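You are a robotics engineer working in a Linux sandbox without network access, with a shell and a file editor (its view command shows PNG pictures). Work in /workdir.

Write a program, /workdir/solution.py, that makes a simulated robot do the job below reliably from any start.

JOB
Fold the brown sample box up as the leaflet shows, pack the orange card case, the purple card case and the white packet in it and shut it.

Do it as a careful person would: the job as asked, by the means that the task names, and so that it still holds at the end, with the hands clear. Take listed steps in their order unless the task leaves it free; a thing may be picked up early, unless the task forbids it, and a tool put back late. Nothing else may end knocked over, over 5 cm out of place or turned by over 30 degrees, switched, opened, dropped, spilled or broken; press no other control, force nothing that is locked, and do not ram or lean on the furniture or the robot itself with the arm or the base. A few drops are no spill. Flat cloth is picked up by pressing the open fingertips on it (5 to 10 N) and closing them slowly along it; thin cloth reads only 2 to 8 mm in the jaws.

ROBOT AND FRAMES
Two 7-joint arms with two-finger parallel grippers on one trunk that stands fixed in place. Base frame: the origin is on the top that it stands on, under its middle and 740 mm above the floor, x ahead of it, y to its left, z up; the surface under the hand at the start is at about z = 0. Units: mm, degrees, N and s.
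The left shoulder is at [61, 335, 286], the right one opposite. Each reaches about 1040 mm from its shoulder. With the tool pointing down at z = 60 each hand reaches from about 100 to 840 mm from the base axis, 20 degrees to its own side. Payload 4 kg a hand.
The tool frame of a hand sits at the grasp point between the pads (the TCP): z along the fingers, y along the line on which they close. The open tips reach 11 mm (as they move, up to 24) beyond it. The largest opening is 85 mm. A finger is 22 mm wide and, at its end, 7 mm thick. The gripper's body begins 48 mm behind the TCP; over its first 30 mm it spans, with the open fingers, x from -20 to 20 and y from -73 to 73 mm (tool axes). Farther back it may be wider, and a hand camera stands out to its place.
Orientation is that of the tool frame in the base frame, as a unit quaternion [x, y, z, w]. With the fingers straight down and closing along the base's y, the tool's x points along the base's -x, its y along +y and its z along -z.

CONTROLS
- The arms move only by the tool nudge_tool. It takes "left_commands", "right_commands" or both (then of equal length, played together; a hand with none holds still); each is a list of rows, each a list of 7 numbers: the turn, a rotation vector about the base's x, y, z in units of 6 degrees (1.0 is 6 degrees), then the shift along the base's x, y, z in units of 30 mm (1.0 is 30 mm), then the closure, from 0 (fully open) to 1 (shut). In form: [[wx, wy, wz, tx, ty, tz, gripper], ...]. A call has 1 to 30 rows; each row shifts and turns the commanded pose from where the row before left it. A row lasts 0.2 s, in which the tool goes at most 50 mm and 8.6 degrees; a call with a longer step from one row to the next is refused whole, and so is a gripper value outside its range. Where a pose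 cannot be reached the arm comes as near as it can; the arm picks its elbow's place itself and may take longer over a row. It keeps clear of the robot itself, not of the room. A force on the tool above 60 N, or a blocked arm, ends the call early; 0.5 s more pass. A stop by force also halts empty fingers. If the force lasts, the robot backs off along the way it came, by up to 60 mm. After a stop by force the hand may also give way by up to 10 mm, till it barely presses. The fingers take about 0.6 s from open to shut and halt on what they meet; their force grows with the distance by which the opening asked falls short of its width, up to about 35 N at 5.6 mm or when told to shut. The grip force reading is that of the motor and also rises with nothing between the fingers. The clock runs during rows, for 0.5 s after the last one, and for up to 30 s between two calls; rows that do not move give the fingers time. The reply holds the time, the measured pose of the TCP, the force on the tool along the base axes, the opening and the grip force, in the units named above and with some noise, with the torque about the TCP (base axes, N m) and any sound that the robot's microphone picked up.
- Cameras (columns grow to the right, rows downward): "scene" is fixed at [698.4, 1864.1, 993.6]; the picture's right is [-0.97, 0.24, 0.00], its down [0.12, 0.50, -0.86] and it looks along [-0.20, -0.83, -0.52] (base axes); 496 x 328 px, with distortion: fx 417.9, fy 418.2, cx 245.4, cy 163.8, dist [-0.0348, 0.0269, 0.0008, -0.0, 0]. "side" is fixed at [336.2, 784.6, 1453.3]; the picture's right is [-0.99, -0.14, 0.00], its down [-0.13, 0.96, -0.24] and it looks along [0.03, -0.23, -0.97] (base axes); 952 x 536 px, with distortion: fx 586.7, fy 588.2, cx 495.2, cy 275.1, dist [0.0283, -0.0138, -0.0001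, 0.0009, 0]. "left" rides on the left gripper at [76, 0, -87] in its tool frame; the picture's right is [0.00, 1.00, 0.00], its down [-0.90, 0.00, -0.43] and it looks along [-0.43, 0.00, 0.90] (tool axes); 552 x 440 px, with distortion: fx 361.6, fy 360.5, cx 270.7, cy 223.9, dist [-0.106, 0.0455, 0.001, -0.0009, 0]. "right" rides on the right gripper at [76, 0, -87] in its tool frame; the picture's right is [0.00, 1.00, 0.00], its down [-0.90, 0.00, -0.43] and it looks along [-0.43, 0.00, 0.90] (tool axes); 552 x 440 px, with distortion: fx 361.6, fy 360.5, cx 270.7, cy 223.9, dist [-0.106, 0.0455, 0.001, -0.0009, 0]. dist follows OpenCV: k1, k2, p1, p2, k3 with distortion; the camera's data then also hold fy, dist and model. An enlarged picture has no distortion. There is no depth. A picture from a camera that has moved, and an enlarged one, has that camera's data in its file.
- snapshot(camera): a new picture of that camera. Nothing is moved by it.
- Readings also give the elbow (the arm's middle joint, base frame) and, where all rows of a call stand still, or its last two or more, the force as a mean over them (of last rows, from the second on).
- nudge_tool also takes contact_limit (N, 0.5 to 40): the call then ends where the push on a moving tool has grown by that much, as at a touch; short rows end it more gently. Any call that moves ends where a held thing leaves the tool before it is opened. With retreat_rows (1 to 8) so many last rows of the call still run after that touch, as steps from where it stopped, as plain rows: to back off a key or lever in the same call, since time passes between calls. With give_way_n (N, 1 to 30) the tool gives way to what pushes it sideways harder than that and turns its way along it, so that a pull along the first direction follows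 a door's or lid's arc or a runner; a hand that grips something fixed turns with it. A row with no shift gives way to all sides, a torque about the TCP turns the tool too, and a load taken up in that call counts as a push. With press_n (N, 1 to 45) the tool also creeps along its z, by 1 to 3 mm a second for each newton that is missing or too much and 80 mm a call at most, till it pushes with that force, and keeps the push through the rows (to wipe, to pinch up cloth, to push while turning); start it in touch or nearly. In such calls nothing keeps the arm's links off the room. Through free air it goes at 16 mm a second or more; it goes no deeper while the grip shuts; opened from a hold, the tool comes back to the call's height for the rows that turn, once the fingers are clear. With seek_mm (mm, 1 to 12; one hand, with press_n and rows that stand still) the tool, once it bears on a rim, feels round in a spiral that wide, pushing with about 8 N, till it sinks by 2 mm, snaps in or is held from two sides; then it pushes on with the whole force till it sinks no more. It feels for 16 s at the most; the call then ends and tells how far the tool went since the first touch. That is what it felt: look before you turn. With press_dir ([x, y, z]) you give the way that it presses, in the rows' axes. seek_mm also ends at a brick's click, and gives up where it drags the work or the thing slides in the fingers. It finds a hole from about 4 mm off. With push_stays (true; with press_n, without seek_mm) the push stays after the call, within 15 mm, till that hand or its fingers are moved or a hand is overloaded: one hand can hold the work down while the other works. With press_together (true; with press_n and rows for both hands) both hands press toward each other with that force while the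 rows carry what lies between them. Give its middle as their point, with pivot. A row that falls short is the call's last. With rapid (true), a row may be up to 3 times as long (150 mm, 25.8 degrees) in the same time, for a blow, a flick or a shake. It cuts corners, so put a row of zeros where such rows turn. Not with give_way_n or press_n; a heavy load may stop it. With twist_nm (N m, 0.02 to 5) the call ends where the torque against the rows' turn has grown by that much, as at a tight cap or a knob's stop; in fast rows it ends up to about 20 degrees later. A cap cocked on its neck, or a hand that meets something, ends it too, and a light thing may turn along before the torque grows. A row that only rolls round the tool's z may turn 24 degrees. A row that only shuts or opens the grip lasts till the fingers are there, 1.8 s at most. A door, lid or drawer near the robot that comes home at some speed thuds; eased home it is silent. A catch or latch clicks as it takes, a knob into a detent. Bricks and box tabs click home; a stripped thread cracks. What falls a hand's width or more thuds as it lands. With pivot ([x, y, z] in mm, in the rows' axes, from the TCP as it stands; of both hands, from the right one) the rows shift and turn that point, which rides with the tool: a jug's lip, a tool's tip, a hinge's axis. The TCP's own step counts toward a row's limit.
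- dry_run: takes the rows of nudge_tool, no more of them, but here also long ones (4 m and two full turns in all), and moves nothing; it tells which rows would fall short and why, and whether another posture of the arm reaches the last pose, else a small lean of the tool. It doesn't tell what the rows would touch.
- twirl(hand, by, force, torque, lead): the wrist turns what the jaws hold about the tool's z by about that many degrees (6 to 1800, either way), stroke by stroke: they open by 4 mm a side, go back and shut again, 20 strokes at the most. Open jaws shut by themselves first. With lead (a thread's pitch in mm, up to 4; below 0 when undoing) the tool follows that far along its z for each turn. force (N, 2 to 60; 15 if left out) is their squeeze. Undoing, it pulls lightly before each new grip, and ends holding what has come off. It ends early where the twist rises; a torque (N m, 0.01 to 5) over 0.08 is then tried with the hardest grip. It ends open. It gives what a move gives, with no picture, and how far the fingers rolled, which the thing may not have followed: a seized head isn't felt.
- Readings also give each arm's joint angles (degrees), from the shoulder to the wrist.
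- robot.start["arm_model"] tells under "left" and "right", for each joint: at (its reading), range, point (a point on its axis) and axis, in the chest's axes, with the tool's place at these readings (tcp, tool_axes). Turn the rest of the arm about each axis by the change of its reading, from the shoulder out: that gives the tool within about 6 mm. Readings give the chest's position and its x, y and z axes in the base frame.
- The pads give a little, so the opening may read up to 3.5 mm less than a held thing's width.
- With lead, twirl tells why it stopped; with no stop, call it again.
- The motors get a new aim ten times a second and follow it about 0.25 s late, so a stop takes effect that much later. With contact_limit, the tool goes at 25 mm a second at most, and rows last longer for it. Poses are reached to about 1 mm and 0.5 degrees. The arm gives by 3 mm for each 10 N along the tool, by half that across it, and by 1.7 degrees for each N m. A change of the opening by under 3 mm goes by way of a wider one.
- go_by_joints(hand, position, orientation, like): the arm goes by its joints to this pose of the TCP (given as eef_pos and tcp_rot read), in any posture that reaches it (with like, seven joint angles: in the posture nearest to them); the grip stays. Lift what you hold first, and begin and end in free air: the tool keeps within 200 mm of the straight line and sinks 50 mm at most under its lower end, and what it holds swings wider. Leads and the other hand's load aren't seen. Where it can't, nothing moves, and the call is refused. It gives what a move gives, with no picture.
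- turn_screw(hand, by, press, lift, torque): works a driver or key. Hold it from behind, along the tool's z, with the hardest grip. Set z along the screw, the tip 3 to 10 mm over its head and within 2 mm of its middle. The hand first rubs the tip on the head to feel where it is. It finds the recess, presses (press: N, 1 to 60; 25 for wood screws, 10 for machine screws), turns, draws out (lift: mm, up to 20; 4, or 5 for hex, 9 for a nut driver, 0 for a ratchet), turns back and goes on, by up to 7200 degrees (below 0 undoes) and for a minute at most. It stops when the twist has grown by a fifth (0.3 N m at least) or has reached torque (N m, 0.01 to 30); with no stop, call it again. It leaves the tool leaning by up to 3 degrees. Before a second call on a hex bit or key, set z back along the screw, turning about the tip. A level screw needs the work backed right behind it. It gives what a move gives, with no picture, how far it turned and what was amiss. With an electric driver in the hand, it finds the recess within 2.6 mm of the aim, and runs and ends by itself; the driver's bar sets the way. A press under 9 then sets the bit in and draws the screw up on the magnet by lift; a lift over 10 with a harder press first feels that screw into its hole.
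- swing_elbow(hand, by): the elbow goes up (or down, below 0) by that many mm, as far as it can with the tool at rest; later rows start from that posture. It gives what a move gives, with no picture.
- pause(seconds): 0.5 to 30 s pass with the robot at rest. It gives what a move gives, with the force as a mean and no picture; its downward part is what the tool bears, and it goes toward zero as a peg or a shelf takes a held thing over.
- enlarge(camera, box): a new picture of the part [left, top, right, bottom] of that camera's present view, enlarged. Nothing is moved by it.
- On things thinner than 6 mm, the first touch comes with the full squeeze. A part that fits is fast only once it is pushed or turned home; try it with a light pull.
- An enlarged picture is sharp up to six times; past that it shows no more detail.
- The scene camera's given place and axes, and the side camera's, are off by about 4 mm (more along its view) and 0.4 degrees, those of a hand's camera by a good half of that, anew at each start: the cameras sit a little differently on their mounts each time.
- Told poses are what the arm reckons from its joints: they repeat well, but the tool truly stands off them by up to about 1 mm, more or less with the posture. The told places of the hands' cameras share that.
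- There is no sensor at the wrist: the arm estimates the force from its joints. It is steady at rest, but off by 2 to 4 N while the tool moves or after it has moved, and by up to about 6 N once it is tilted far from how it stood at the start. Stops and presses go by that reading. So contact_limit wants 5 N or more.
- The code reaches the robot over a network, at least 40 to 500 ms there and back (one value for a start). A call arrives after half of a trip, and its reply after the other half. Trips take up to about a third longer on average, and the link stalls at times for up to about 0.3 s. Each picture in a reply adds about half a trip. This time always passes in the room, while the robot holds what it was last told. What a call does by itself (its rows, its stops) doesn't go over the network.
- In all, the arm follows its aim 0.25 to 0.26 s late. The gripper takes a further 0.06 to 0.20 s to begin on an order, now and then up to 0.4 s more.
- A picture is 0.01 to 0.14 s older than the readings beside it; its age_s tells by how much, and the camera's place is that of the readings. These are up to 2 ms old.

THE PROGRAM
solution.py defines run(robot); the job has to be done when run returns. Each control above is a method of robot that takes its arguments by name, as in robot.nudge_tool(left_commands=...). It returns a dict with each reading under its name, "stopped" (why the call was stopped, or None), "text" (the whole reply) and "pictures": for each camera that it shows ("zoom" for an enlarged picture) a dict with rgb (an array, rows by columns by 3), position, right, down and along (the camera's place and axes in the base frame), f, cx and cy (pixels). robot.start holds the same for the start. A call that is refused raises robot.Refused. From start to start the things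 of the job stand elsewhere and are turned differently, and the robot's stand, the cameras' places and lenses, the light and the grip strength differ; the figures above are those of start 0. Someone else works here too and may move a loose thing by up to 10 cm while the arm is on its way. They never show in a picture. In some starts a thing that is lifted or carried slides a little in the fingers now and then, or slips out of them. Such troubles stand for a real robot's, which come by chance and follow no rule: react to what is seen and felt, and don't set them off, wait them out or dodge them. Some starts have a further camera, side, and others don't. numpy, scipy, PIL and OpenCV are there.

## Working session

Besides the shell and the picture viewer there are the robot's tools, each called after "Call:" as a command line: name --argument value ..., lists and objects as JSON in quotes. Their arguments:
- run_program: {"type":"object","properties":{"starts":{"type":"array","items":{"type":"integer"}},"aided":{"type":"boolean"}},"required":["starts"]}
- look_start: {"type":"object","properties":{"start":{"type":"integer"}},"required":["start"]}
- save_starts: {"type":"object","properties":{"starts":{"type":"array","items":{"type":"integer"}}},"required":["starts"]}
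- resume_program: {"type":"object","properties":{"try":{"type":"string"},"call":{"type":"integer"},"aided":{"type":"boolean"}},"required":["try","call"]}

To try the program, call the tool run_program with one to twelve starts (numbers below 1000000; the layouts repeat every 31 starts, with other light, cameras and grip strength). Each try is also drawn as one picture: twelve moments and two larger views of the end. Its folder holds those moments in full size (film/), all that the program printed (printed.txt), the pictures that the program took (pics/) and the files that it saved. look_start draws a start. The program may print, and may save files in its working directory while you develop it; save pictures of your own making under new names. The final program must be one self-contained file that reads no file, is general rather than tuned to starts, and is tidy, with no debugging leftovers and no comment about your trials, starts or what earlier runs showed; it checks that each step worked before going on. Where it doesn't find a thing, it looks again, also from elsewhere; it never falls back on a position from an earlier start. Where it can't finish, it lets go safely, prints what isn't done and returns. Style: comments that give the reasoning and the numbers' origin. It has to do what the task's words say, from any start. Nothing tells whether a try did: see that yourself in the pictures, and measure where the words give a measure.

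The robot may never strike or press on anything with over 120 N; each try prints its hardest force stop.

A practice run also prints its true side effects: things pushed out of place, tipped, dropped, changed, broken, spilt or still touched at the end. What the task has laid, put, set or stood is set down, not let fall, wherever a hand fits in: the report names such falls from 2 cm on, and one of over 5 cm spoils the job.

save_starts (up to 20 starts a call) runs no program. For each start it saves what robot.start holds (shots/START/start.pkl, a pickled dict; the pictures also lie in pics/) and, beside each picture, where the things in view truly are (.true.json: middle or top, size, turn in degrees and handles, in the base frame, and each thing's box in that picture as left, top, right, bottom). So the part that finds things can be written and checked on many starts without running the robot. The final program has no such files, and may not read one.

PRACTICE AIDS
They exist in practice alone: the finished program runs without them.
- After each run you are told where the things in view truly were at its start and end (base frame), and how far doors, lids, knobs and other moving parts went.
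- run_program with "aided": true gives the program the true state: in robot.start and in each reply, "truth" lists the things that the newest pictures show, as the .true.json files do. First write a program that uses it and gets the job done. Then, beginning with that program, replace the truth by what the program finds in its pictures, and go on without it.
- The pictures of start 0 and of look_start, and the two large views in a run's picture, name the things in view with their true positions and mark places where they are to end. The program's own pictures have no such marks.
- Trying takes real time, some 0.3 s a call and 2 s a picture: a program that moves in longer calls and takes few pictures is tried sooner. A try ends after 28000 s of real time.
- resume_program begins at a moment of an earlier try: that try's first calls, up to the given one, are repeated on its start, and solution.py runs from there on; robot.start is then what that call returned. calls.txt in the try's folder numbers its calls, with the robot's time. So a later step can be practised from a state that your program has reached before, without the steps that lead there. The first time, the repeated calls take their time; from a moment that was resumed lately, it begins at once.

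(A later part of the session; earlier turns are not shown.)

```bash
cd /workdir && cat src/g_work.py
```

```text
# ---------------------------------------------------------------- doing the folds

TRIES = 4                        # at any one step


def carried_along(item, before, after):
    """An item that lies in the box, once the box has moved."""
    return item.at(*after.point(before.local(item.origin))[:2], item.yaw + after.yaw - before.yaw)


def gripped(name, pose, grip):
    """Where an item is that a hand in this pose holds with this grip."""
    axes = pose.axes @ grip.axes.T
    x, y, z = pose.tcp - axes @ grip.tcp
    return Item(name, x, y, bearing(axes[:, 0]), z)


class Job:
    def __init__(self, robot):
        self.hands = Hands(robot)
        self.eyes = Eyes(self.hands)
        self.room = Room()
        self.box = Box(0, 0, 0)
        self.items = {name: Item(name, 0, 0, 0) for name in SIZES}
        self.itinerary, self.step = None, 0
        self.held = None         # (hand, pose of touch) while a hand pins the box

    def standing(self, folds=()):
        """The box with these folds, as the hold makes it stand."""
        box = self.box.folded(dict(folds))
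        return box.pinned(box.local(self.held[1].tip)[1]) if self.held else box

    def cloud(self, without=None):
        """The card and the items as balls."""
        return np.vstack([as_balls(self.standing().cloud())] + [item.balls() for item in self.others(without)])

    def survey(self):
        """Finds the room and the things in the first pictures, or else from elsewhere."""
        views = [self.eyes.view(camera, picture) for camera, picture in self.eyes.whole.items()]
        missing = self.see(views, [ROOM, BOX, *SIZES], anywhere=True)
        self.limber()
        self.look_around(missing, [{}], HANDS)
        self.look()

    def look(self, *outcomes, carried=None):
        """Brings the box and the items up to date. `outcomes` are the folds that a stroke may have left.
        `carried` is a hand and the item in it; that item is returned as it is seen."""
        outcomes = outcomes or [{}]
        busy = [pair[0] for pair in (self.held, carried) if pair]
        self.eyes.screens = [carried[1].corners(4)] if carried else []
        views = self.eyes.take(self.cloud()[:, :3])
        missing = self.see(views, [BOX, *self.items], outcomes)
        if missing:
            missing = self.see(self.eyes.take(), missing, outcomes, anywhere=True)
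        self.look_around(missing, outcomes, [hand for hand in HANDS if hand not in busy])
        return carried and self.eyes.check_item(views, carried[1])

    def see(self, views, names, outcomes=({},), anywhere=False):
        """Finds what is named in the views; returns the names of what is not found."""
        missing = []
        if ROOM in names:
            self.room, sure = find_room([view for view in views if view.camera not in HANDS])
            missing += [ROOM] * (not sure)
        if BOX in names:
            box = self.eyes.find_box(views, [self.standing(folds) for folds in outcomes], outcomes[0], self.items.values(), anywhere and self.room)
            if box:
                self.shift_box(box.folded({"floor": 0.0}))
            missing += [BOX] * (not box)
        for name in filter(SIZES.get, names):
            item = self.eyes.find_item(views, self.items[name], self.box, anywhere and self.room)
            if item:
                self.items[name] = Item(name, *item.origin[:2], item.yaw, CARD * self.box.bears(item.origin))
            missing += [name] * (not item)
        return missing

    def shift_box(self, box):
        """What is packed goes with the box."""
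        for item in list(self.items.values()):
            if packed(item, self.box):
                self.items[item.name] = carried_along(item, self.box, box)
        self.box = box

    def look_around(self, missing, outcomes, hands):
        """Takes these hands' cameras high over the table till nothing is missing, which also
        clears the view of the fixed cameras. The hands then go back to where they were."""
        were = {}
        for inward, hand in itertools.product((-25, 20, -70, -115), hands):
            if not missing:
                break
            way = self.way_to(hand, Pose(*(part[0] for part in from_polar(hand, (380, SIDES[hand] * inward, 360, 0, 0, 0))), FULL_GAP))
            if way:
                were.setdefault(hand, self.hands.aim[hand])
                self.hands.traverse(hand, way, self.room)
                missing = self.see(self.eyes.take(), missing, outcomes, anywhere=True)
        if missing:
            raise Trouble("not found: " + ", ".join(missing))
        for hand, pose in were.items():
            self.travel(hand, pose)

    def limber(self):
        """Shuts the jaws and rolls each wrist toward the middle of its range, on the spot."""
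        for hand in HANDS:
            now = to_polar(hand, self.hands.aim[hand])
            rolled = np.array([*now[:3], np.clip(now[3], -60, 60), *now[4:]])
            self.hands.follow(hand, [Pose(*pose) for pose in zip(*from_polar(hand, np.linspace(now, rolled, 16)))])

    def way_to(self, hand, goal, then=(), other=None, load=None):
        """A route to the goal, or None. The other arm must also be clear of the poses that follow `then`."""
        other = self.hands.shape(OTHER[hand]) if other is None else other
        if gaps(shape_of(hand, [goal, *then])[0], other).min() < LEAST_APART:
            return None
        return route(hand, self.hands.aim[hand], goal, self.room, self.cloud(), other, load)

    def travel(self, hand, goal, then=(), load=None):
        """Takes a hand to the goal, after the other one has made way if need be."""
        stop = None
        for _ in range(TRIES):
            way = None if stop else self.way_to(hand, goal, then, load=load)
            if way is None and self.make_way(OTHER[hand], hand, goal, then, load):
                way = self.way_to(hand, goal, then, load=load)
            if way is None:
                # This hand may itself be what keeps the other one from leaving.
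                if load is None and self.make_way(hand, OTHER[hand], self.hands.aim[OTHER[hand]], (), None):
                    continue
                break
            stop = self.hands.traverse(hand, way, self.room)
            if not stop or load is not None and "left the tool" in stop:
                return
            self.hands.call("swing_elbow", hand=hand, by=250)
        raise Trouble(f"no clear way for the {hand} hand")

    def make_way(self, hand, mover, goal, then, load):
        """Takes this hand to the nearest place from which the other one can get to its goal. Returns whether it could."""
        if self.held and self.held[0] == hand:
            self.let_go()
        now = to_polar(hand, self.hands.aim[hand])
        places = np.array([(radius, SIDES[hand] * inward, height, roll, 0, 0) for radius in (260, 330, 430, 530) for inward in range(-120, 76, 15)
                           for height in (150, 280, 400) for roll in (-60, 0, 60)], float)
        tcp, axes = from_polar(hand, places)
        balls, slack = arm_shape(hand, tcp, axes)
        wanted = np.vstack([self.hands.shape(mover), *shape_of(mover, [goal, *then])[0]])
        apart = gaps(balls, wanted)
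        free = np.min([slack, self.room.gaps(balls), apart + 15, gaps(balls[:, :GRIPPER], self.cloud())], axis=0) > 25
        cost = polar_rows(now, places) - np.minimum(apart, 200) / 30 - np.minimum(apart, 65) / 4
        nearest = sorted(np.flatnonzero(free), key=lambda i: cost[i])
        for i in nearest[:8] + nearest[8::len(nearest) // 12 + 1]:
            if self.way_to(mover, goal, then, balls[i], load):
                way = self.way_to(hand, Pose(tcp[i], axes[i], self.hands.aim[hand].gap))
                if way and not self.hands.traverse(hand, way, self.room):
                    return True
        return False

    def above(self, touch):
        """Where a hand waits before it pins the box. A lid that stands off the table comes down on an arc."""
        if self.box.local(touch.tip)[1] > HALF_Y and self.box.folds["back wall"] > 6:
            return touch.shifted(self.box.axes @ (0, -12, HOVER + 10))
        return touch.lifted_to(HOVER)

    def holds(self, hand, touch):
        """Whether this hand pins the box about there already."""
        return bool(self.held and self.held[0] == hand and np.linalg.norm(self.held[1].tcp - touch.tcp) < 8
                    and np.linalg.norm(turn_vector(self.held[1].axes @ touch.axes.T)) < 12)

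    def pin(self, hand, touch, push):
        """Presses the box to the table with the shut fingers, and sets the force right by its reading."""
        hands = self.hands
        if self.holds(hand, touch):
            touch = self.held[1]
            stop = hands.go(hand, touch.pushing(push), 5)
        else:
            self.held = hand, touch
            stop = hands.follow(hand, linked([(hands.aim[hand], 0), (self.above(touch), 25), (touch.shifted(6 * Z), 25),
                                              (touch.pushing(push * Z / 2), 6), (touch.pushing(push), 6)])[1:])
        excess = hands.force(hand) + push
        if not stop and np.linalg.norm(excess) > 6:
            stop = hands.go(hand, touch.pushing(push + np.clip(0.8 * excess, -12, 12)), 5)
        if stop:
            self.let_go()

    def let_go(self):
        if self.held:
            hand, touch = self.held
            self.held = None
            self.hands.follow(hand, linked([(self.hands.aim[hand], 0), (touch.shifted(4 * Z), 6), (self.above(touch), 25)])[1:])

    def prepare(self, stroke):
        """Gets both hands ready for a stroke: one pins the box, the other
        waits at the start of its path. The box is looked at just before it is pinned, since it may
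        have been moved meanwhile, and again once it is fast."""
        for _ in range(2 * TRIES):
            self.settle(stroke)
            planned, plan = self.box, stroke.share(self.box, self.room, self.held)
            if plan.worker is None:
                raise Trouble(f"no room to fold the {stroke.name}")
            holder, touch = OTHER[plan.worker], plan.hold.placed(planned)
            keys = [pose.placed(planned) for pose in key_poses(plan.legs[0])]
            hands = shape_of(plan.worker, keys + [touch])[0][:, :GRIPPER]
            blocking = [item for item in self.loose() if gaps(hands, item.balls()).min() < 12 or in_the_way(item, [planned], 6)]
            if blocking:
                if not self.clear_away(blocking[0].name, [planned]):
                    raise Trouble(f"the {blocking[0].name} could not be set aside")
                continue
            if not self.holds(holder, touch):
                self.let_go()
                self.travel(holder, self.above(touch), [touch])
            self.travel(plan.worker, keys[0])
            if not self.held:
                if np.linalg.norm(self.hands.aim[holder].tcp - self.above(touch).tcp) > 5:
                    self.travel(holder, self.above(touch), [touch])
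                self.look()
                if moved(planned, self.box) > 15:
                    continue
                touch = plan.hold.placed(self.box)
            self.pin(holder, touch, self.box.axes @ stroke.push)
            self.look()
            if self.held and moved(planned, self.box) < 25:
                return plan
        raise Trouble(f"the box would not stay put for the {stroke.name}")

    def perform(self, stroke, higher=0.0):
        """Does a stroke; returns why it was cut short, or None."""
        plan = self.prepare(stroke)
        box = Frame(*self.box.origin[:2], self.box.yaw, higher)
        for hand, leg in zip(itertools.cycle((plan.worker, OTHER[plan.worker])), plan.legs):
            if hand != plan.worker:
                self.held = None
            stop = self.hands.follow(hand, [pose.placed(box) for pose in leg])
            if stop:
                self.back_off(hand)
                return stop
        return None

    def back_off(self, hand):
        """After a stop: the hand goes up along its fingers, and the hold, which a stop ends, is given up."""
        pose = self.hands.aim[hand]
        free = pose.shifted(-15 * pose.axes[:, 2]).opened(pose.gap)
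        self.hands.follow(hand, linked([(pose, 0), (free, 5), (free.shifted(25 * Z).lifted_to(HOVER + 25), 15)])[1:])
        if self.held:
            self.hands.resume(self.held[0])
            self.let_go()

    def fold_up(self):
        """The leaflet's steps up to the open box. The side with more room goes first."""
        side, _ = first_move(self.box, self.room, [step(self.box.folds) for step in STEPS[:2]])
        steps = [STEPS[side], STEPS[1 - side], *STEPS[2:]]
        giver = min(HANDS, key=lambda hand: sum(np.linalg.norm(item.origin - SHOULDER[hand]) ** 2 for item in self.items.values()))
        self.itinerary = Itinerary(self.room, steps, giver)
        for self.step in range(self.step, len(steps)):
            # The card is 3 mm thick and the hand's height is known to 1 mm, so further tries vary it.
            # Folds are seen to a few degrees only, so each asks a little less than the one before.
            for tries, higher in enumerate((0.0, -1.0, 1.0, 0.0, 3.0)):
                stroke = steps[self.step](self.box.folds)
                self.perform(stroke, higher)
                self.look(stroke.leaves, {name: stroke.folds[name] for name in stroke.leaves})
                if stroke.done(self.box.folds, self.hands.clicks, 1.5 * tries):
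                    break
            else:
                raise Trouble(f"the {stroke.name} would not fold")
        self.step = len(steps)

    def loose(self):
        """The items that are not in the box."""
        return [item for item in self.items.values() if not packed(item, self.box)]

    def approach(self, plan):
        """Takes the open hand over the item; returns False where this carry has no way."""
        if not plan.has_way(self.hands.aim[plan.hand], self.room, self.cloud(plan.item.name)):
            return False
        try:
            self.travel(plan.hand, plan.wide(plan.item).lifted_to(HOVER), [plan.grip.placed(item) for item in (plan.item, plan.target)])
        except Trouble:
            return False
        return True

    def carry(self, carries):
        """One try at the first of these carries that has a way. Returns it, or None if none has."""
        self.let_go()
        plan = next(filter(self.approach, itertools.islice(carries, 12)), None)
        if plan is None:
            return None
        hands, hand, grip, name, box = self.hands, plan.hand, plan.grip, plan.item.name, self.box
        self.look()
        if moved(plan.item, self.items[name], 50) > 20:
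            return plan
        item = self.items[name]
        wide = plan.wide(item)
        stop = hands.follow(hand, linked([(hands.aim[hand], 0), (wide.lifted_to(35), 25), (wide, 9), (wide, 9)])[1:])
        stop = stop or hands.follow(hand, [wide.opened(0)] * 4)
        try:
            if not stop and abs(hands.measured(hand).gap - grip.gap) < 6:
                self.bring(plan, self.items.pop(name), box)
        finally:
            free = hands.aim[hand].opened(min(FULL_GAP, grip.gap + (9 if plan.boxed else 16)))
            hands.follow(hand, [free] * 3)
            hands.go(hand, free.lifted_to(HOVER + 20), 20)
        self.look()
        return plan

    def bring(self, plan, item, box):
        """Takes the gripped item to its target, which goes with the box if it lies in it. Whatever
        happens on the way, the item is lowered till it stands."""
        hands, hand, grip, target = self.hands, plan.hand, plan.grip, plan.target
        try:
            hands.go(hand, plan.over(item), 10)
            if self.gripping(hand, grip):
                self.travel(hand, plan.over(target), [grip.placed(target)], plan.load())
            if self.gripping(hand, grip):
                # The item may have slid in the fingers; the grip is taken as it is seen to be.
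                pose = hands.measured(hand)
                seen = self.look(carried=(hand, gripped(item.name, pose, grip)))
                grip = Pose(seen.local(pose.tcp), seen.axes.T @ pose.axes, grip.gap)
                target = carried_along(target, box, self.box) if plan.boxed else target
                give = grip.placed(target).opened(0)
                hands.follow(hand, linked([(hands.aim[hand], 0), (give.lifted_to(hands.aim[hand].tip[2]), 20),
                                           (give.shifted(8 * Z), 12), (give, 3)])[1:])
        finally:
            below = hands.measured(hand)
            if self.gripping(hand, grip) and below.tcp[2] > grip.tcp[2] + CARD + 5:
                hands.go(hand, hands.aim[hand].shifted((grip.tcp[2] - below.tcp[2]) * Z), 5, contact_limit=8)
            left = gripped(item.name, below, grip)
            self.items[item.name] = target.at(*left.origin[:2], left.yaw)

    def gripping(self, hand, grip):
        return abs(self.hands.measured(hand).gap - grip.gap) < 8

    def others(self, name):
        return [item for item in self.items.values() if item.name != name]

    def clear_away(self, name, boxes, later=(), suits=None):
        """Sets an item down clear of the box in all these places. Returns whether it could."""
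        for _ in range(2 * TRIES):
            plan = self.carry(filter(suits, parking_carries(self.items[name], self.room, boxes, later, self.others(name))))
            if plan is None:
                break
            if np.linalg.norm(self.items[name].origin - plan.target.origin) < 25:
                return True
        return False

    def pack(self):
        """Where no hand reaches both an item and the box, the item is passed on by way of the table."""
        def carries(item):
            return packing_carries(item, self.box, self.others(item.name), self.room)

        packing = Packing(self.box.folds, self.itinerary.agenda[-1].giver)
        for _ in range(4 * TRIES):
            if not self.loose():
                self.items = {}          # they go with the box now
                return
            self.settle(packing)
            item = min(self.loose(), key=lambda item: list(SIZES).index(item.name))
            if not (self.carry(carries(item)) or self.clear_away(
                    item.name, [self.box], suits=lambda plan: any(onward.score > ENOUGH for onward in carries(plan.target)))):
                break
        raise Trouble(f"the {item.name} could not be packed")

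    def shut(self):
        for _ in range(TRIES):
            self.perform(closing_duet(self.box.folds))
            self.look(SHUT, *AJAR)
            if all(abs(self.box.folds[name] - angle) < 12 for name, angle in SHUT.items()):
                return
        raise Trouble("the lid would not stay shut")

    def settle(self, stroke):
        """Slides the box to a better place, if the stroke lacks room here. Items make way for it,
        if possible for all its later moves too; where one cannot, the box goes elsewhere."""
        fixed = []
        for _ in range(2 * TRIES):
            if not wall_grips(self.box):
                slides = [slide for slide in first_move(self.box, self.room, [stroke], fixed)[1:] if slide]
            elif stroke.share(self.box, self.room, least=ENOUGH, enough=ENOUGH).score > ENOUGH and well_placed(self.box, self.room, -10):
                return
            else:
                self.itinerary.agenda[self.step] = stroke        # as the folds really stand
                slides = self.itinerary.slides(self.box, self.step, fixed)
            if not slides or moved(self.box, slides[0].target) < 3:
                return
            blocking = [item for item in self.loose() if slides[0].sweeps(item)]
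            if blocking and not self.clear_away(blocking[0].name, slides[0].places, sum((slide.places for slide in slides[1:]), [])):
                fixed.append(blocking[0])
            if not blocking:
                self.slide(slides[0])

    def slide(self, slide):
        planned, target, hand, grip = self.box, slide.target, slide.hand, slide.grip
        self.let_go()
        pinching = bool(wall_grips(planned))

        def ready(box):
            """The jaws open round the side, which may lean outward; or the fingertips just over the floor."""
            pose = grip.placed(box)
            return pose.opened(56).shifted(8 * np.sign(grip.tcp[0]) * box.axes[:, 0]) if pinching else pose.shifted(5 * Z)

        self.travel(hand, ready(planned).lifted_to(HOVER), [grip.placed(place) for place in slide.places])
        self.look()
        if moved(planned, self.box) > 20 or any(in_the_way(item, slide.places, 0) for item in self.loose()):
            return
        count = math.ceil(max(np.linalg.norm(target.origin - planned.origin) / 14, abs(wrap(target.yaw - planned.yaw)) / 3))
        start = self.box
        way = [grip.placed(place) for place in sliding(start, target if pinching else target.at(*target.origin[:2], start.yaw), slide.bow, count)]
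        if not pinching:
            way = [b.pushing(12 * (0.42 * unit(b.tcp - a.tcp) - Z)) for a, b in zip(way[:1] + way, way)]
        hands = self.hands
        stop = hands.follow(hand, linked([(hands.aim[hand], 0), (ready(start), 20), (way[0], 2)])[1:] + [way[0]] * 2)
        stop = stop or hands.follow(hand, way + way[-1:])
        turned = hands.aim[hand].axes @ grip.axes.T
        self.shift_box(start.at(*(hands.aim[hand].tcp - turned @ grip.tcp)[:2], bearing(turned[:, 0])))
        hands.go(hand, ready(self.box), 2)
        hands.go(hand, ready(self.box).lifted_to(HOVER), 20)
        self.look()

    def withdraw(self):
        """Lets go of everything and lifts the hands clear."""
        self.let_go()
        for hand in HANDS:
            way = self.way_to(hand, self.hands.aim[hand].lifted_to(HOVER + 60))
            if way:
                self.hands.traverse(hand, way, self.room)


def run(robot):
    job = Job(robot)
    stages = {"finding the things": job.survey, "folding the box": job.fold_up, "packing it": job.pack, "shutting it": job.shut}
    try:
        for stage in list(stages):
            stages[stage]()
            del stages[stage]
        print("The box is folded, packed and shut.")
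    except (Trouble, robot.Refused) as trouble:
        print(f"Not done: {', '.join(stages)}. Reason: {trouble}")
    finally:
        job.withdraw()
```

```bash
cd /workdir && cat src/h_view.py src/i_room.py src/k_eyes.py
```

```text
# ---------------------------------------------------------------- pictures

BOX = Box.name
USUAL_TABLE = np.array([-0.4, 0.02, 4.4])


def log_colours(rgb):
    """Warmth, green and light. Logarithms turn the lighting and a camera's colour cast into offsets."""
    red, green, blue = np.moveaxis(np.log(rgb + 3), -1, 0)
    return np.stack([red - blue, green - (red + blue) / 2, (red + green + blue) / 3])


def table_colour(picture):
    """The blue table's colour in a picture, which gives the camera's offsets."""
    colours = log_colours(cv2.GaussianBlur(np.asarray(picture["rgb"], np.float32)[..., :3], (0, 0), 0.7))
    table = (colours[0] < -0.15) & (np.abs(colours[1] - 0.02) < 0.08) & (colours[2] > 3.4)
    return np.median(colours[:, table], axis=1) if table.mean() > 0.01 else USUAL_TABLE


class View:
    """A picture with its camera, the colours in it, and the part that is hidden."""

    def __init__(self, camera, picture, table):
        self.camera = camera
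        self.told = np.array(picture["position"], float), np.array([picture["right"], picture["down"], picture["along"]], float)
        self.position, self.axes = self.told
        self.focus = np.array([picture["f"], picture.get("fy") or picture["f"]], float)
        self.centre = np.array([picture["cx"], picture["cy"]], float)
        self.lens = np.array(picture.get("dist") if picture.get("dist") is not None else np.zeros(5), float)
        self.rgb = np.asarray(picture["rgb"])[..., :3]
        self.size = np.array(self.rgb.shape[1::-1])
        self.hidden = np.zeros(self.rgb.shape[:2], np.uint8)

        # Relative to the table, warmth is 0.48 on white, 0.75 on the floor and 1.0 on the card, more
        # in its own shade. Orange is warmer still or else less green; purple lacks green.
        smooth = cv2.GaussianBlur(self.rgb.astype(np.float32), (0, 0), 0.7)
        warmth, green, self.light = log_colours(smooth) - table[:, None, None].astype(np.float32)
        warm, lit = warmth + 0.15 * self.light > 0.85, self.light > -2.0
        orange = warm & ((warmth > 2.1) | (green < 0.2 * warmth - 0.23))
        pale = (np.abs(warmth - 0.48) < 0.17) & (np.abs(green) < 0.08) & (self.light > -0.6)
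        self.blue = (np.abs(warmth) < 0.2) & (np.abs(green) < 0.09) & (self.light > -1.0)
        self.white = pale & (self.light > 0.35)
        self.shows = {BOX: warm & lit & ~orange, "orange card case": orange & lit, "white packet": pale,
                      "purple card case": (green < np.minimum(-0.15, 0.25 * self.light - 0.15)) & (warmth < 0.5) & lit}
        # Red less blue mixes linearly where an edge is blurred, so that it puts the card's edge right.
        self.tint = (smooth[..., 0] * math.exp(-table[0] - 0.45) - smooth[..., 2]) / math.exp(table[2])

    def correct(self, error):
        """Puts the camera where it is thought to be: shifted (mm) and turned (degrees) along its own axes."""
        position, axes = self.told
        self.position, self.axes = position + error[:3] @ axes, turn(error[3:]).T @ axes

    def hide(self, points):
        """Marks what lies behind the hull of these points."""
        if np.max((points - self.position) @ self.axes[2]) > 0:
            cv2.fillConvexPoly(self.hidden, cv2.convexHull(np.round(self.pixels(points) * 8).astype(np.int32)), 1, shift=3)

    def without(self, hulls):
        """This view with more hidden."""
        view = copy.copy(self)
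        view.hidden = self.hidden.copy()
        for points in hulls:
            view.hide(points)
        return view

    def hide_balls(self, balls):
        around = np.arange(0, 360, 20)
        for *middle, radius in balls:
            toward = middle - self.position
            distance = np.linalg.norm(toward)
            if distance > radius + 15 and toward @ self.axes[2] > 0:
                side = unit(np.cross(toward, self.axes[1]))
                ring = np.outer(cos(around), side) + np.outer(sin(around), np.cross(toward / distance, side))
                self.hide(middle + ring * radius * distance / math.sqrt(distance ** 2 - radius ** 2))

    def hide_fingers(self, pose):
        """The camera's own gripper: pads, links and knuckles, as measured in its pictures."""
        half, reach = pose.gap / 2, tip_reach(pose.gap)
        for s in (-1, 1):
            pad = corners_of((-12.5, 12.5), (s * (half - 1.5), s * (half + 14)), (reach + 2, reach - 40))
            knuckle = corners_of((-15, 15), (s * (half - 2), s * (half + 28)), (reach - 42,))
            palm = corners_of((-19, 19), (0, s * 68), (-72,))
            for part in (pad, np.vstack([knuckle, palm])):
                self.hide(pose.tcp + part @ pose.axes.T)

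    def pixels(self, points):
        seen = (np.asarray(points, float) - self.position) @ self.axes.T
        x, y = np.moveaxis(np.clip(seen[..., :2] / np.maximum(seen[..., 2:], 1.0), -20, 20), -1, 0)
        k1, k2, p1, p2, k3 = self.lens
        square = np.minimum(x * x + y * y, 1.5)     # the lens model holds inside the picture only
        scale = 1 + square * (k1 + square * (k2 + square * k3))
        bent = np.stack([x * scale + 2 * p1 * x * y + p2 * (square + 2 * x * x),
                         y * scale + 2 * p2 * x * y + p1 * (square + 2 * y * y)], axis=-1)
        return bent * self.focus + self.centre

    def sample(self, image, pixels, outside=0.0):
        """An image's values at these pixels."""
        flat = np.asarray(pixels, np.float32).reshape(-1, 2)
        padded = np.resize(flat, (len(flat) // 1000 + 1, 1000, 2))      # remap wants a modest 2-d array
        values = cv2.remap(np.asarray(image, np.float32), padded, None, cv2.INTER_LINEAR,
                           borderMode=cv2.BORDER_CONSTANT, borderValue=outside)
        return values.ravel()[:len(flat)].reshape(np.shape(pixels)[:-1])

    def evidence(self, name, points):
        """1 where a point's picture has this thing's colour, -1 where not, 0 where it is not seen. The arms are white."""
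        return self.sample(np.where(self.shows[name], 1, self.white - 1) * (1 - self.hidden), self.pixels(points))

# ---------------------------------------------------------------- finding the room

ROOM = "the leaflet"
LEAFLET_HALF_WIDTH, LEAFLET_DEPTH, LEAFLET_RUN, LEAFLET_HEIGHT = 210.0, 193.0, 135.0, 265.0


def best_run(values):
    """The stretch of a sequence with the largest sum."""
    sums = np.concatenate([[0], np.cumsum(values)])
    end = np.argmax(sums - np.minimum.accumulate(sums))
    return np.argmin(sums[:end + 1]), end


def find_table(views):
    """The rectangle that holds the most blue and the least floor and wall. Returns its edges as
    rows of outward normal and offset, the two long ones first, or None."""
    cell = 8.0
    ticks = np.arange(-1500, 1500, cell)
    blue, beyond = 0, 0
    for view in views:
        # Card, paper and the robot may hide the table; they speak neither for nor against it.
        things = cv2.dilate((view.shows[BOX] | view.white | (view.hidden > 0)).astype(np.uint8), np.ones((5, 5), np.uint8)) > 0
        pixels = view.pixels(grid(ticks, ticks))
        blue = np.maximum(blue, view.sample(view.blue & (view.hidden == 0), pixels))
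        beyond = np.maximum(beyond, view.sample(~view.blue & ~things, pixels))
    if blue.sum() * cell ** 2 < 1e5:
        return None
    evidence = np.where(blue > 0.5, 1.0, -0.02 - beyond).astype(np.float32)

    def fit(yaw):
        middle = -ticks[0] / cell
        turned = cv2.warpAffine(evidence, cv2.getRotationMatrix2D((middle, middle), yaw, 1), evidence.shape, borderValue=-0.02)
        rows = best_run(np.maximum(turned, 0).sum(1) - 10)
        for _ in range(3):
            columns = best_run(turned[slice(*rows)].sum(0))
            rows = best_run(turned[:, slice(*columns)].sum(1))
        (left, right), (low, high) = (ticks[0] + (np.array(run) - 0.5) * cell for run in (columns, rows))
        edges = np.column_stack([level(yaw + np.array([0, 180, 90, 270])), [right, -left, high, -low]])
        return turned[slice(*rows), slice(*columns)].sum(), edges if right - left < high - low else edges[[2, 3, 0, 1]]

    return max(map(fit, np.arange(0, 90, 0.75)), key=lambda result: result[0])[1]


def find_leaflet(views, table):
    """The leaflet is a white, printed board that leans back. Its frame: origin at the middle of
    its lower edge, y to the back. Returns the frame and how well it fits (0 to 1)."""
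    def board(xs, ups):
        return np.array([(x * LEAFLET_HALF_WIDTH, up * LEAFLET_RUN, up * LEAFLET_HEIGHT) for x in xs for up in ups])

    inside = board(np.linspace(-0.94, 0.94, 9), np.linspace(0.04, 0.96, 6))
    around = np.vstack([board((-1.08, 1.08), np.linspace(0.1, 0.9, 6)), board(np.linspace(-0.9, 0.9, 9), (1.08,)),
                        [(x, -15, 0) for x in np.linspace(-190, 190, 9)]])
    papers = []
    for view in views:
        reach = max(3, round(75 * view.focus[0] / np.linalg.norm(view.position)))
        closed = cv2.morphologyEx(view.white.astype(np.uint8), cv2.MORPH_CLOSE, cv2.getStructuringElement(cv2.MORPH_ELLIPSE, (reach, reach)))
        printed = cv2.dilate((view.shows[BOX] & (closed > 0)).astype(np.uint8), np.ones((2 * reach, 2 * reach), np.uint8))
        papers.append((2.0 * (closed & printed) - 1) * (1 - view.hidden))

    def fit(places):
        frames = turn(np.outer(places[:, 2], Z))
        points = (places * (1, 1, 0))[:, None] + np.vstack([inside, around]) @ frames.transpose(0, 2, 1)
        total = 0
        for view, paper in zip(views, papers):
            values = view.sample(paper, view.pixels(points))
            squarely = dot(unit(view.position - points[:, 0]), frames @ unit((0, -LEAFLET_HEIGHT, LEAFLET_RUN)))
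            in_front = np.clip(squarely / 0.4, 0, 1)
            total = total + in_front * (2 * values[:, :len(inside)].mean(1) - values[:, len(inside):].mean(1)) / 3
        return total / len(views)

    # It stands toward the back of the table and is read from the front, whichever edge that is.
    spots = grid(*[np.arange(-1300, 1300, 20)] * 2).reshape(-1, 3)
    depths = table[:, 3] - spots @ table[:, :3].T
    places = np.vstack([spots[(depths.min(1) > 0) & (depths[:, edge] < 400)] + (0, 0, bearing(table[edge]) - 90 + askew)
                        for edge in (0, 1) for askew in range(-48, 49, 8)])
    best = places[fit(places).argmax()]
    for step in (12, 6, 3):
        places = best + np.stack(np.meshgrid(*[np.arange(-2, 3)] * 3), axis=-1).reshape(-1, 3) * (step, step, step / 4)
        best = places[fit(places).argmax()]
    return Frame(*best), fit(best[None])[0]


def leaflet_solid(frame):
    slope = unit((0, -LEAFLET_HEIGHT, LEAFLET_RUN))
    faces = [(X, LEAFLET_HALF_WIDTH), (-X, LEAFLET_HALF_WIDTH), (Y, LEAFLET_DEPTH), (Z, LEAFLET_HEIGHT), (slope, 0), (-Y, 0)]
    return np.array([[*(frame.axes @ normal), offset + frame.axes @ normal @ frame.origin] for normal, offset in faces])



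def find_room(views):
    """The table with the wall behind it and the leaflet on it, and whether all of that is sure."""
    table = find_table(views)
    if table is None:
        raise Trouble("the table is not in view")
    frame, quality = find_leaflet(views, table)
    wall = max(table[:2], key=lambda edge: edge[:3] @ frame.axes[:, 1])
    return Room(table, [-wall[None] + (0, 0, 0, 10), leaflet_solid(frame)]), quality > 0.25


# ---------------------------------------------------------------- keeping track of the things

CREASES = list(PANELS)
ANY_YAW = np.arange(0, 360, 4)
FEW_POINTS = 12                  # of an item's rim; fewer tell nothing
Fit = collections.namedtuple("Fit", "thing spread cameras support")


def better(*fits):
    return max(filter(None, fits), key=lambda fit: fit.support.merit)


class Eyes:
    """Takes pictures and finds the box, its folds and the items in them."""

    def __init__(self, hands):
        self.hands = hands
        self.whole = hands.robot.start["pictures"]
        self.tables = {camera: table_colour(picture) for camera, picture in self.whole.items()}
        self.cameras = Cameras(self.whole)
        self.unsure = np.zeros(len(CREASES))        # how far each fold may be off, in degrees
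        self.screens = []                           # the corners of what a hand carries

    def view(self, camera, picture):
        view = View(camera, picture, self.tables[camera])
        self.cameras.correct([view])
        view.hide_balls(np.vstack([MAST_BALLS, BASE_BALLS] + [self.hands.shape(hand)[GRIPPER * (hand == camera):] for hand in HANDS]))
        if camera in HANDS:
            view.hide_fingers(self.hands.measured(camera))
        return view

    def take(self, points=None):
        """A view from each camera. Those that stand fixed are enlarged round the points, if there are any."""
        self.cameras = self.cameras.spread_out()
        views = []
        for camera, whole in self.whole.items():
            if camera in HANDS or points is None:
                picture = self.hands.call("snapshot", camera=camera)["pictures"][camera]
            else:
                frame = View(camera, whole, self.tables[camera])
                pixels, margin = frame.pixels(points), 50 * frame.focus[0] / np.linalg.norm(frame.position - points.mean(axis=0))
                box = [*np.clip(pixels.min(axis=0) - margin, 0, frame.size - 40), *np.clip(pixels.max(axis=0) + margin, 40, frame.size)]
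                picture = self.hands.call("enlarge", camera=camera, box=[int(value) for value in box])["pictures"]["zoom"]
            views.append(self.view(camera, picture))
        return views

    def fit(self, thing, spread, views):
        thing, spread, cameras = self.cameras.fit(thing, np.array(spread, float), views)
        return Fit(thing, spread, cameras, Support(thing, views))

    def sweep(self, box, crease, views):
        """The box with one crease at the angle that the edges of all that hangs on it speak for most."""
        number, now = CREASES.index(crease), box.folds[crease]
        slack = np.zeros(3 + len(CREASES))
        slack[3 + number] = 3.0
        angles = np.arange(-42 if "ear" in crease else 0, 115, 6)
        merits = [Support(box.folded({crease: angle}), views, HANGS_ON[:, number], slack).merit - min(abs(angle - now) / 10, 2) for angle in (now, *angles)]
        return box.folded({crease: (now, *angles)[np.argmax(merits)]})

    def find_box(self, views, guesses, folded, items, room=None):
        """The box as the views show it, or None. The first of the `guesses` is the likeliest; the creases
        named in `folded` may be at any angle, and the others only creep. With `room`, it may lie anywhere."""
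        views = [view.without(self.screens + [item.corners(3) for item in items]) for view in views]
        box, loose = guesses[0], np.isin(CREASES, list(folded))
        creep = [0.4 if abs(angle) < 2 else 3.0 if crease in ("floor", "back wall", "lid") else 1.5 for crease, angle in box.folds.items()]
        folding = np.where(loose, 7.0, np.minimum(np.hypot(self.unsure, creep), 7.0))
        if box.rolled() and "inner wall" not in folded:
            box, folding = box.folded(SQUARED), np.where(np.isin(CREASES, list(SQUARED)), 0.7, folding)

        # First its place, by the panels that have not moved; someone may have pushed it by 100 mm.
        best = None if room else self.fit(box, [5, 5, 2, *folding], views)
        steady = ~HANGS_ON[:, loose].any(axis=1)
        if room or best.support.matched[steady].sum() < 0.65 * best.support.asked[steady].sum() + 3:
            self.cameras.correct(views)
            places = search(box, views, room, ANY_YAW, 10) if room else search(box, views, None, box.yaw + np.arange(-45, 46, 3), 6)
            best = better(best, *(self.fit(place, [15, 15, 3, *folding], views) for place in places))

        # Then the fresh folds, from one guess after the other as long as the pictures deny any panel.
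        for number, guess in enumerate(guesses if loose.any() else []):
            if number and not np.any((best.support.asked > 5) & (best.support.matched < 0.5 * best.support.asked)):
                break
            best.cameras.correct(views)
            guess = guess.at(*best.thing.origin[:2], best.thing.yaw) if number else best.thing
            for crease in itertools.compress(CREASES, loose):
                guess = self.sweep(guess, crease, views)
            if guess.folds != best.thing.folds:
                best = better(best, self.fit(guess, [3, 3, 1, *folding], views))

        if best.support.asked.sum() < 25 or best.support.share < 0.6 or np.hypot(*best.spread[:2]) + 150 * math.radians(best.spread[2]) > 12:
            return None
        self.cameras, self.unsure = best.cameras, best.spread[3:]
        return best.thing

    def find_item(self, views, item, box, room=None):
        """An item as the views show it: as it was if they do not show its place, and None if it is not to be found."""
        def unblocked(view):
            """The panels whose plane lies between the camera and the item may hide it."""
            (axes, origins), middle = box.placings, item.origin + item.size[2] / 2 * Z
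            in_front = dot(view.position - origins, axes[:, :, 2]) * dot(middle - origins, axes[:, :, 2]) < 0
            return view.without(self.screens + [box.outline(name) for name in itertools.compress(PANELS, in_front)])

        self.cameras.correct(views)
        if not room:
            fit = self.fit(item, [4, 4, 4], list(map(unblocked, views)))
            if fit.support.asked.sum() < FEW_POINTS:
                return item
            if fit.support.share > 0.6:
                return fit.thing
        fit = better(*(self.fit(place, [6, 6, 8], views) for place in search(item, views, room, np.arange(0, 180, 12), 8 if room else 5)))
        return fit.thing if fit.support.asked.sum() > FEW_POINTS and fit.support.share > 0.55 else None

    def check_item(self, views, item):
        """A carried item as it is seen, or as it should be if the views do not tell."""
        fit = self.fit(item, [5, 5, 3], views)
        return fit.thing if fit.support.asked.sum() > FEW_POINTS and fit.support.share > 0.6 else item
```

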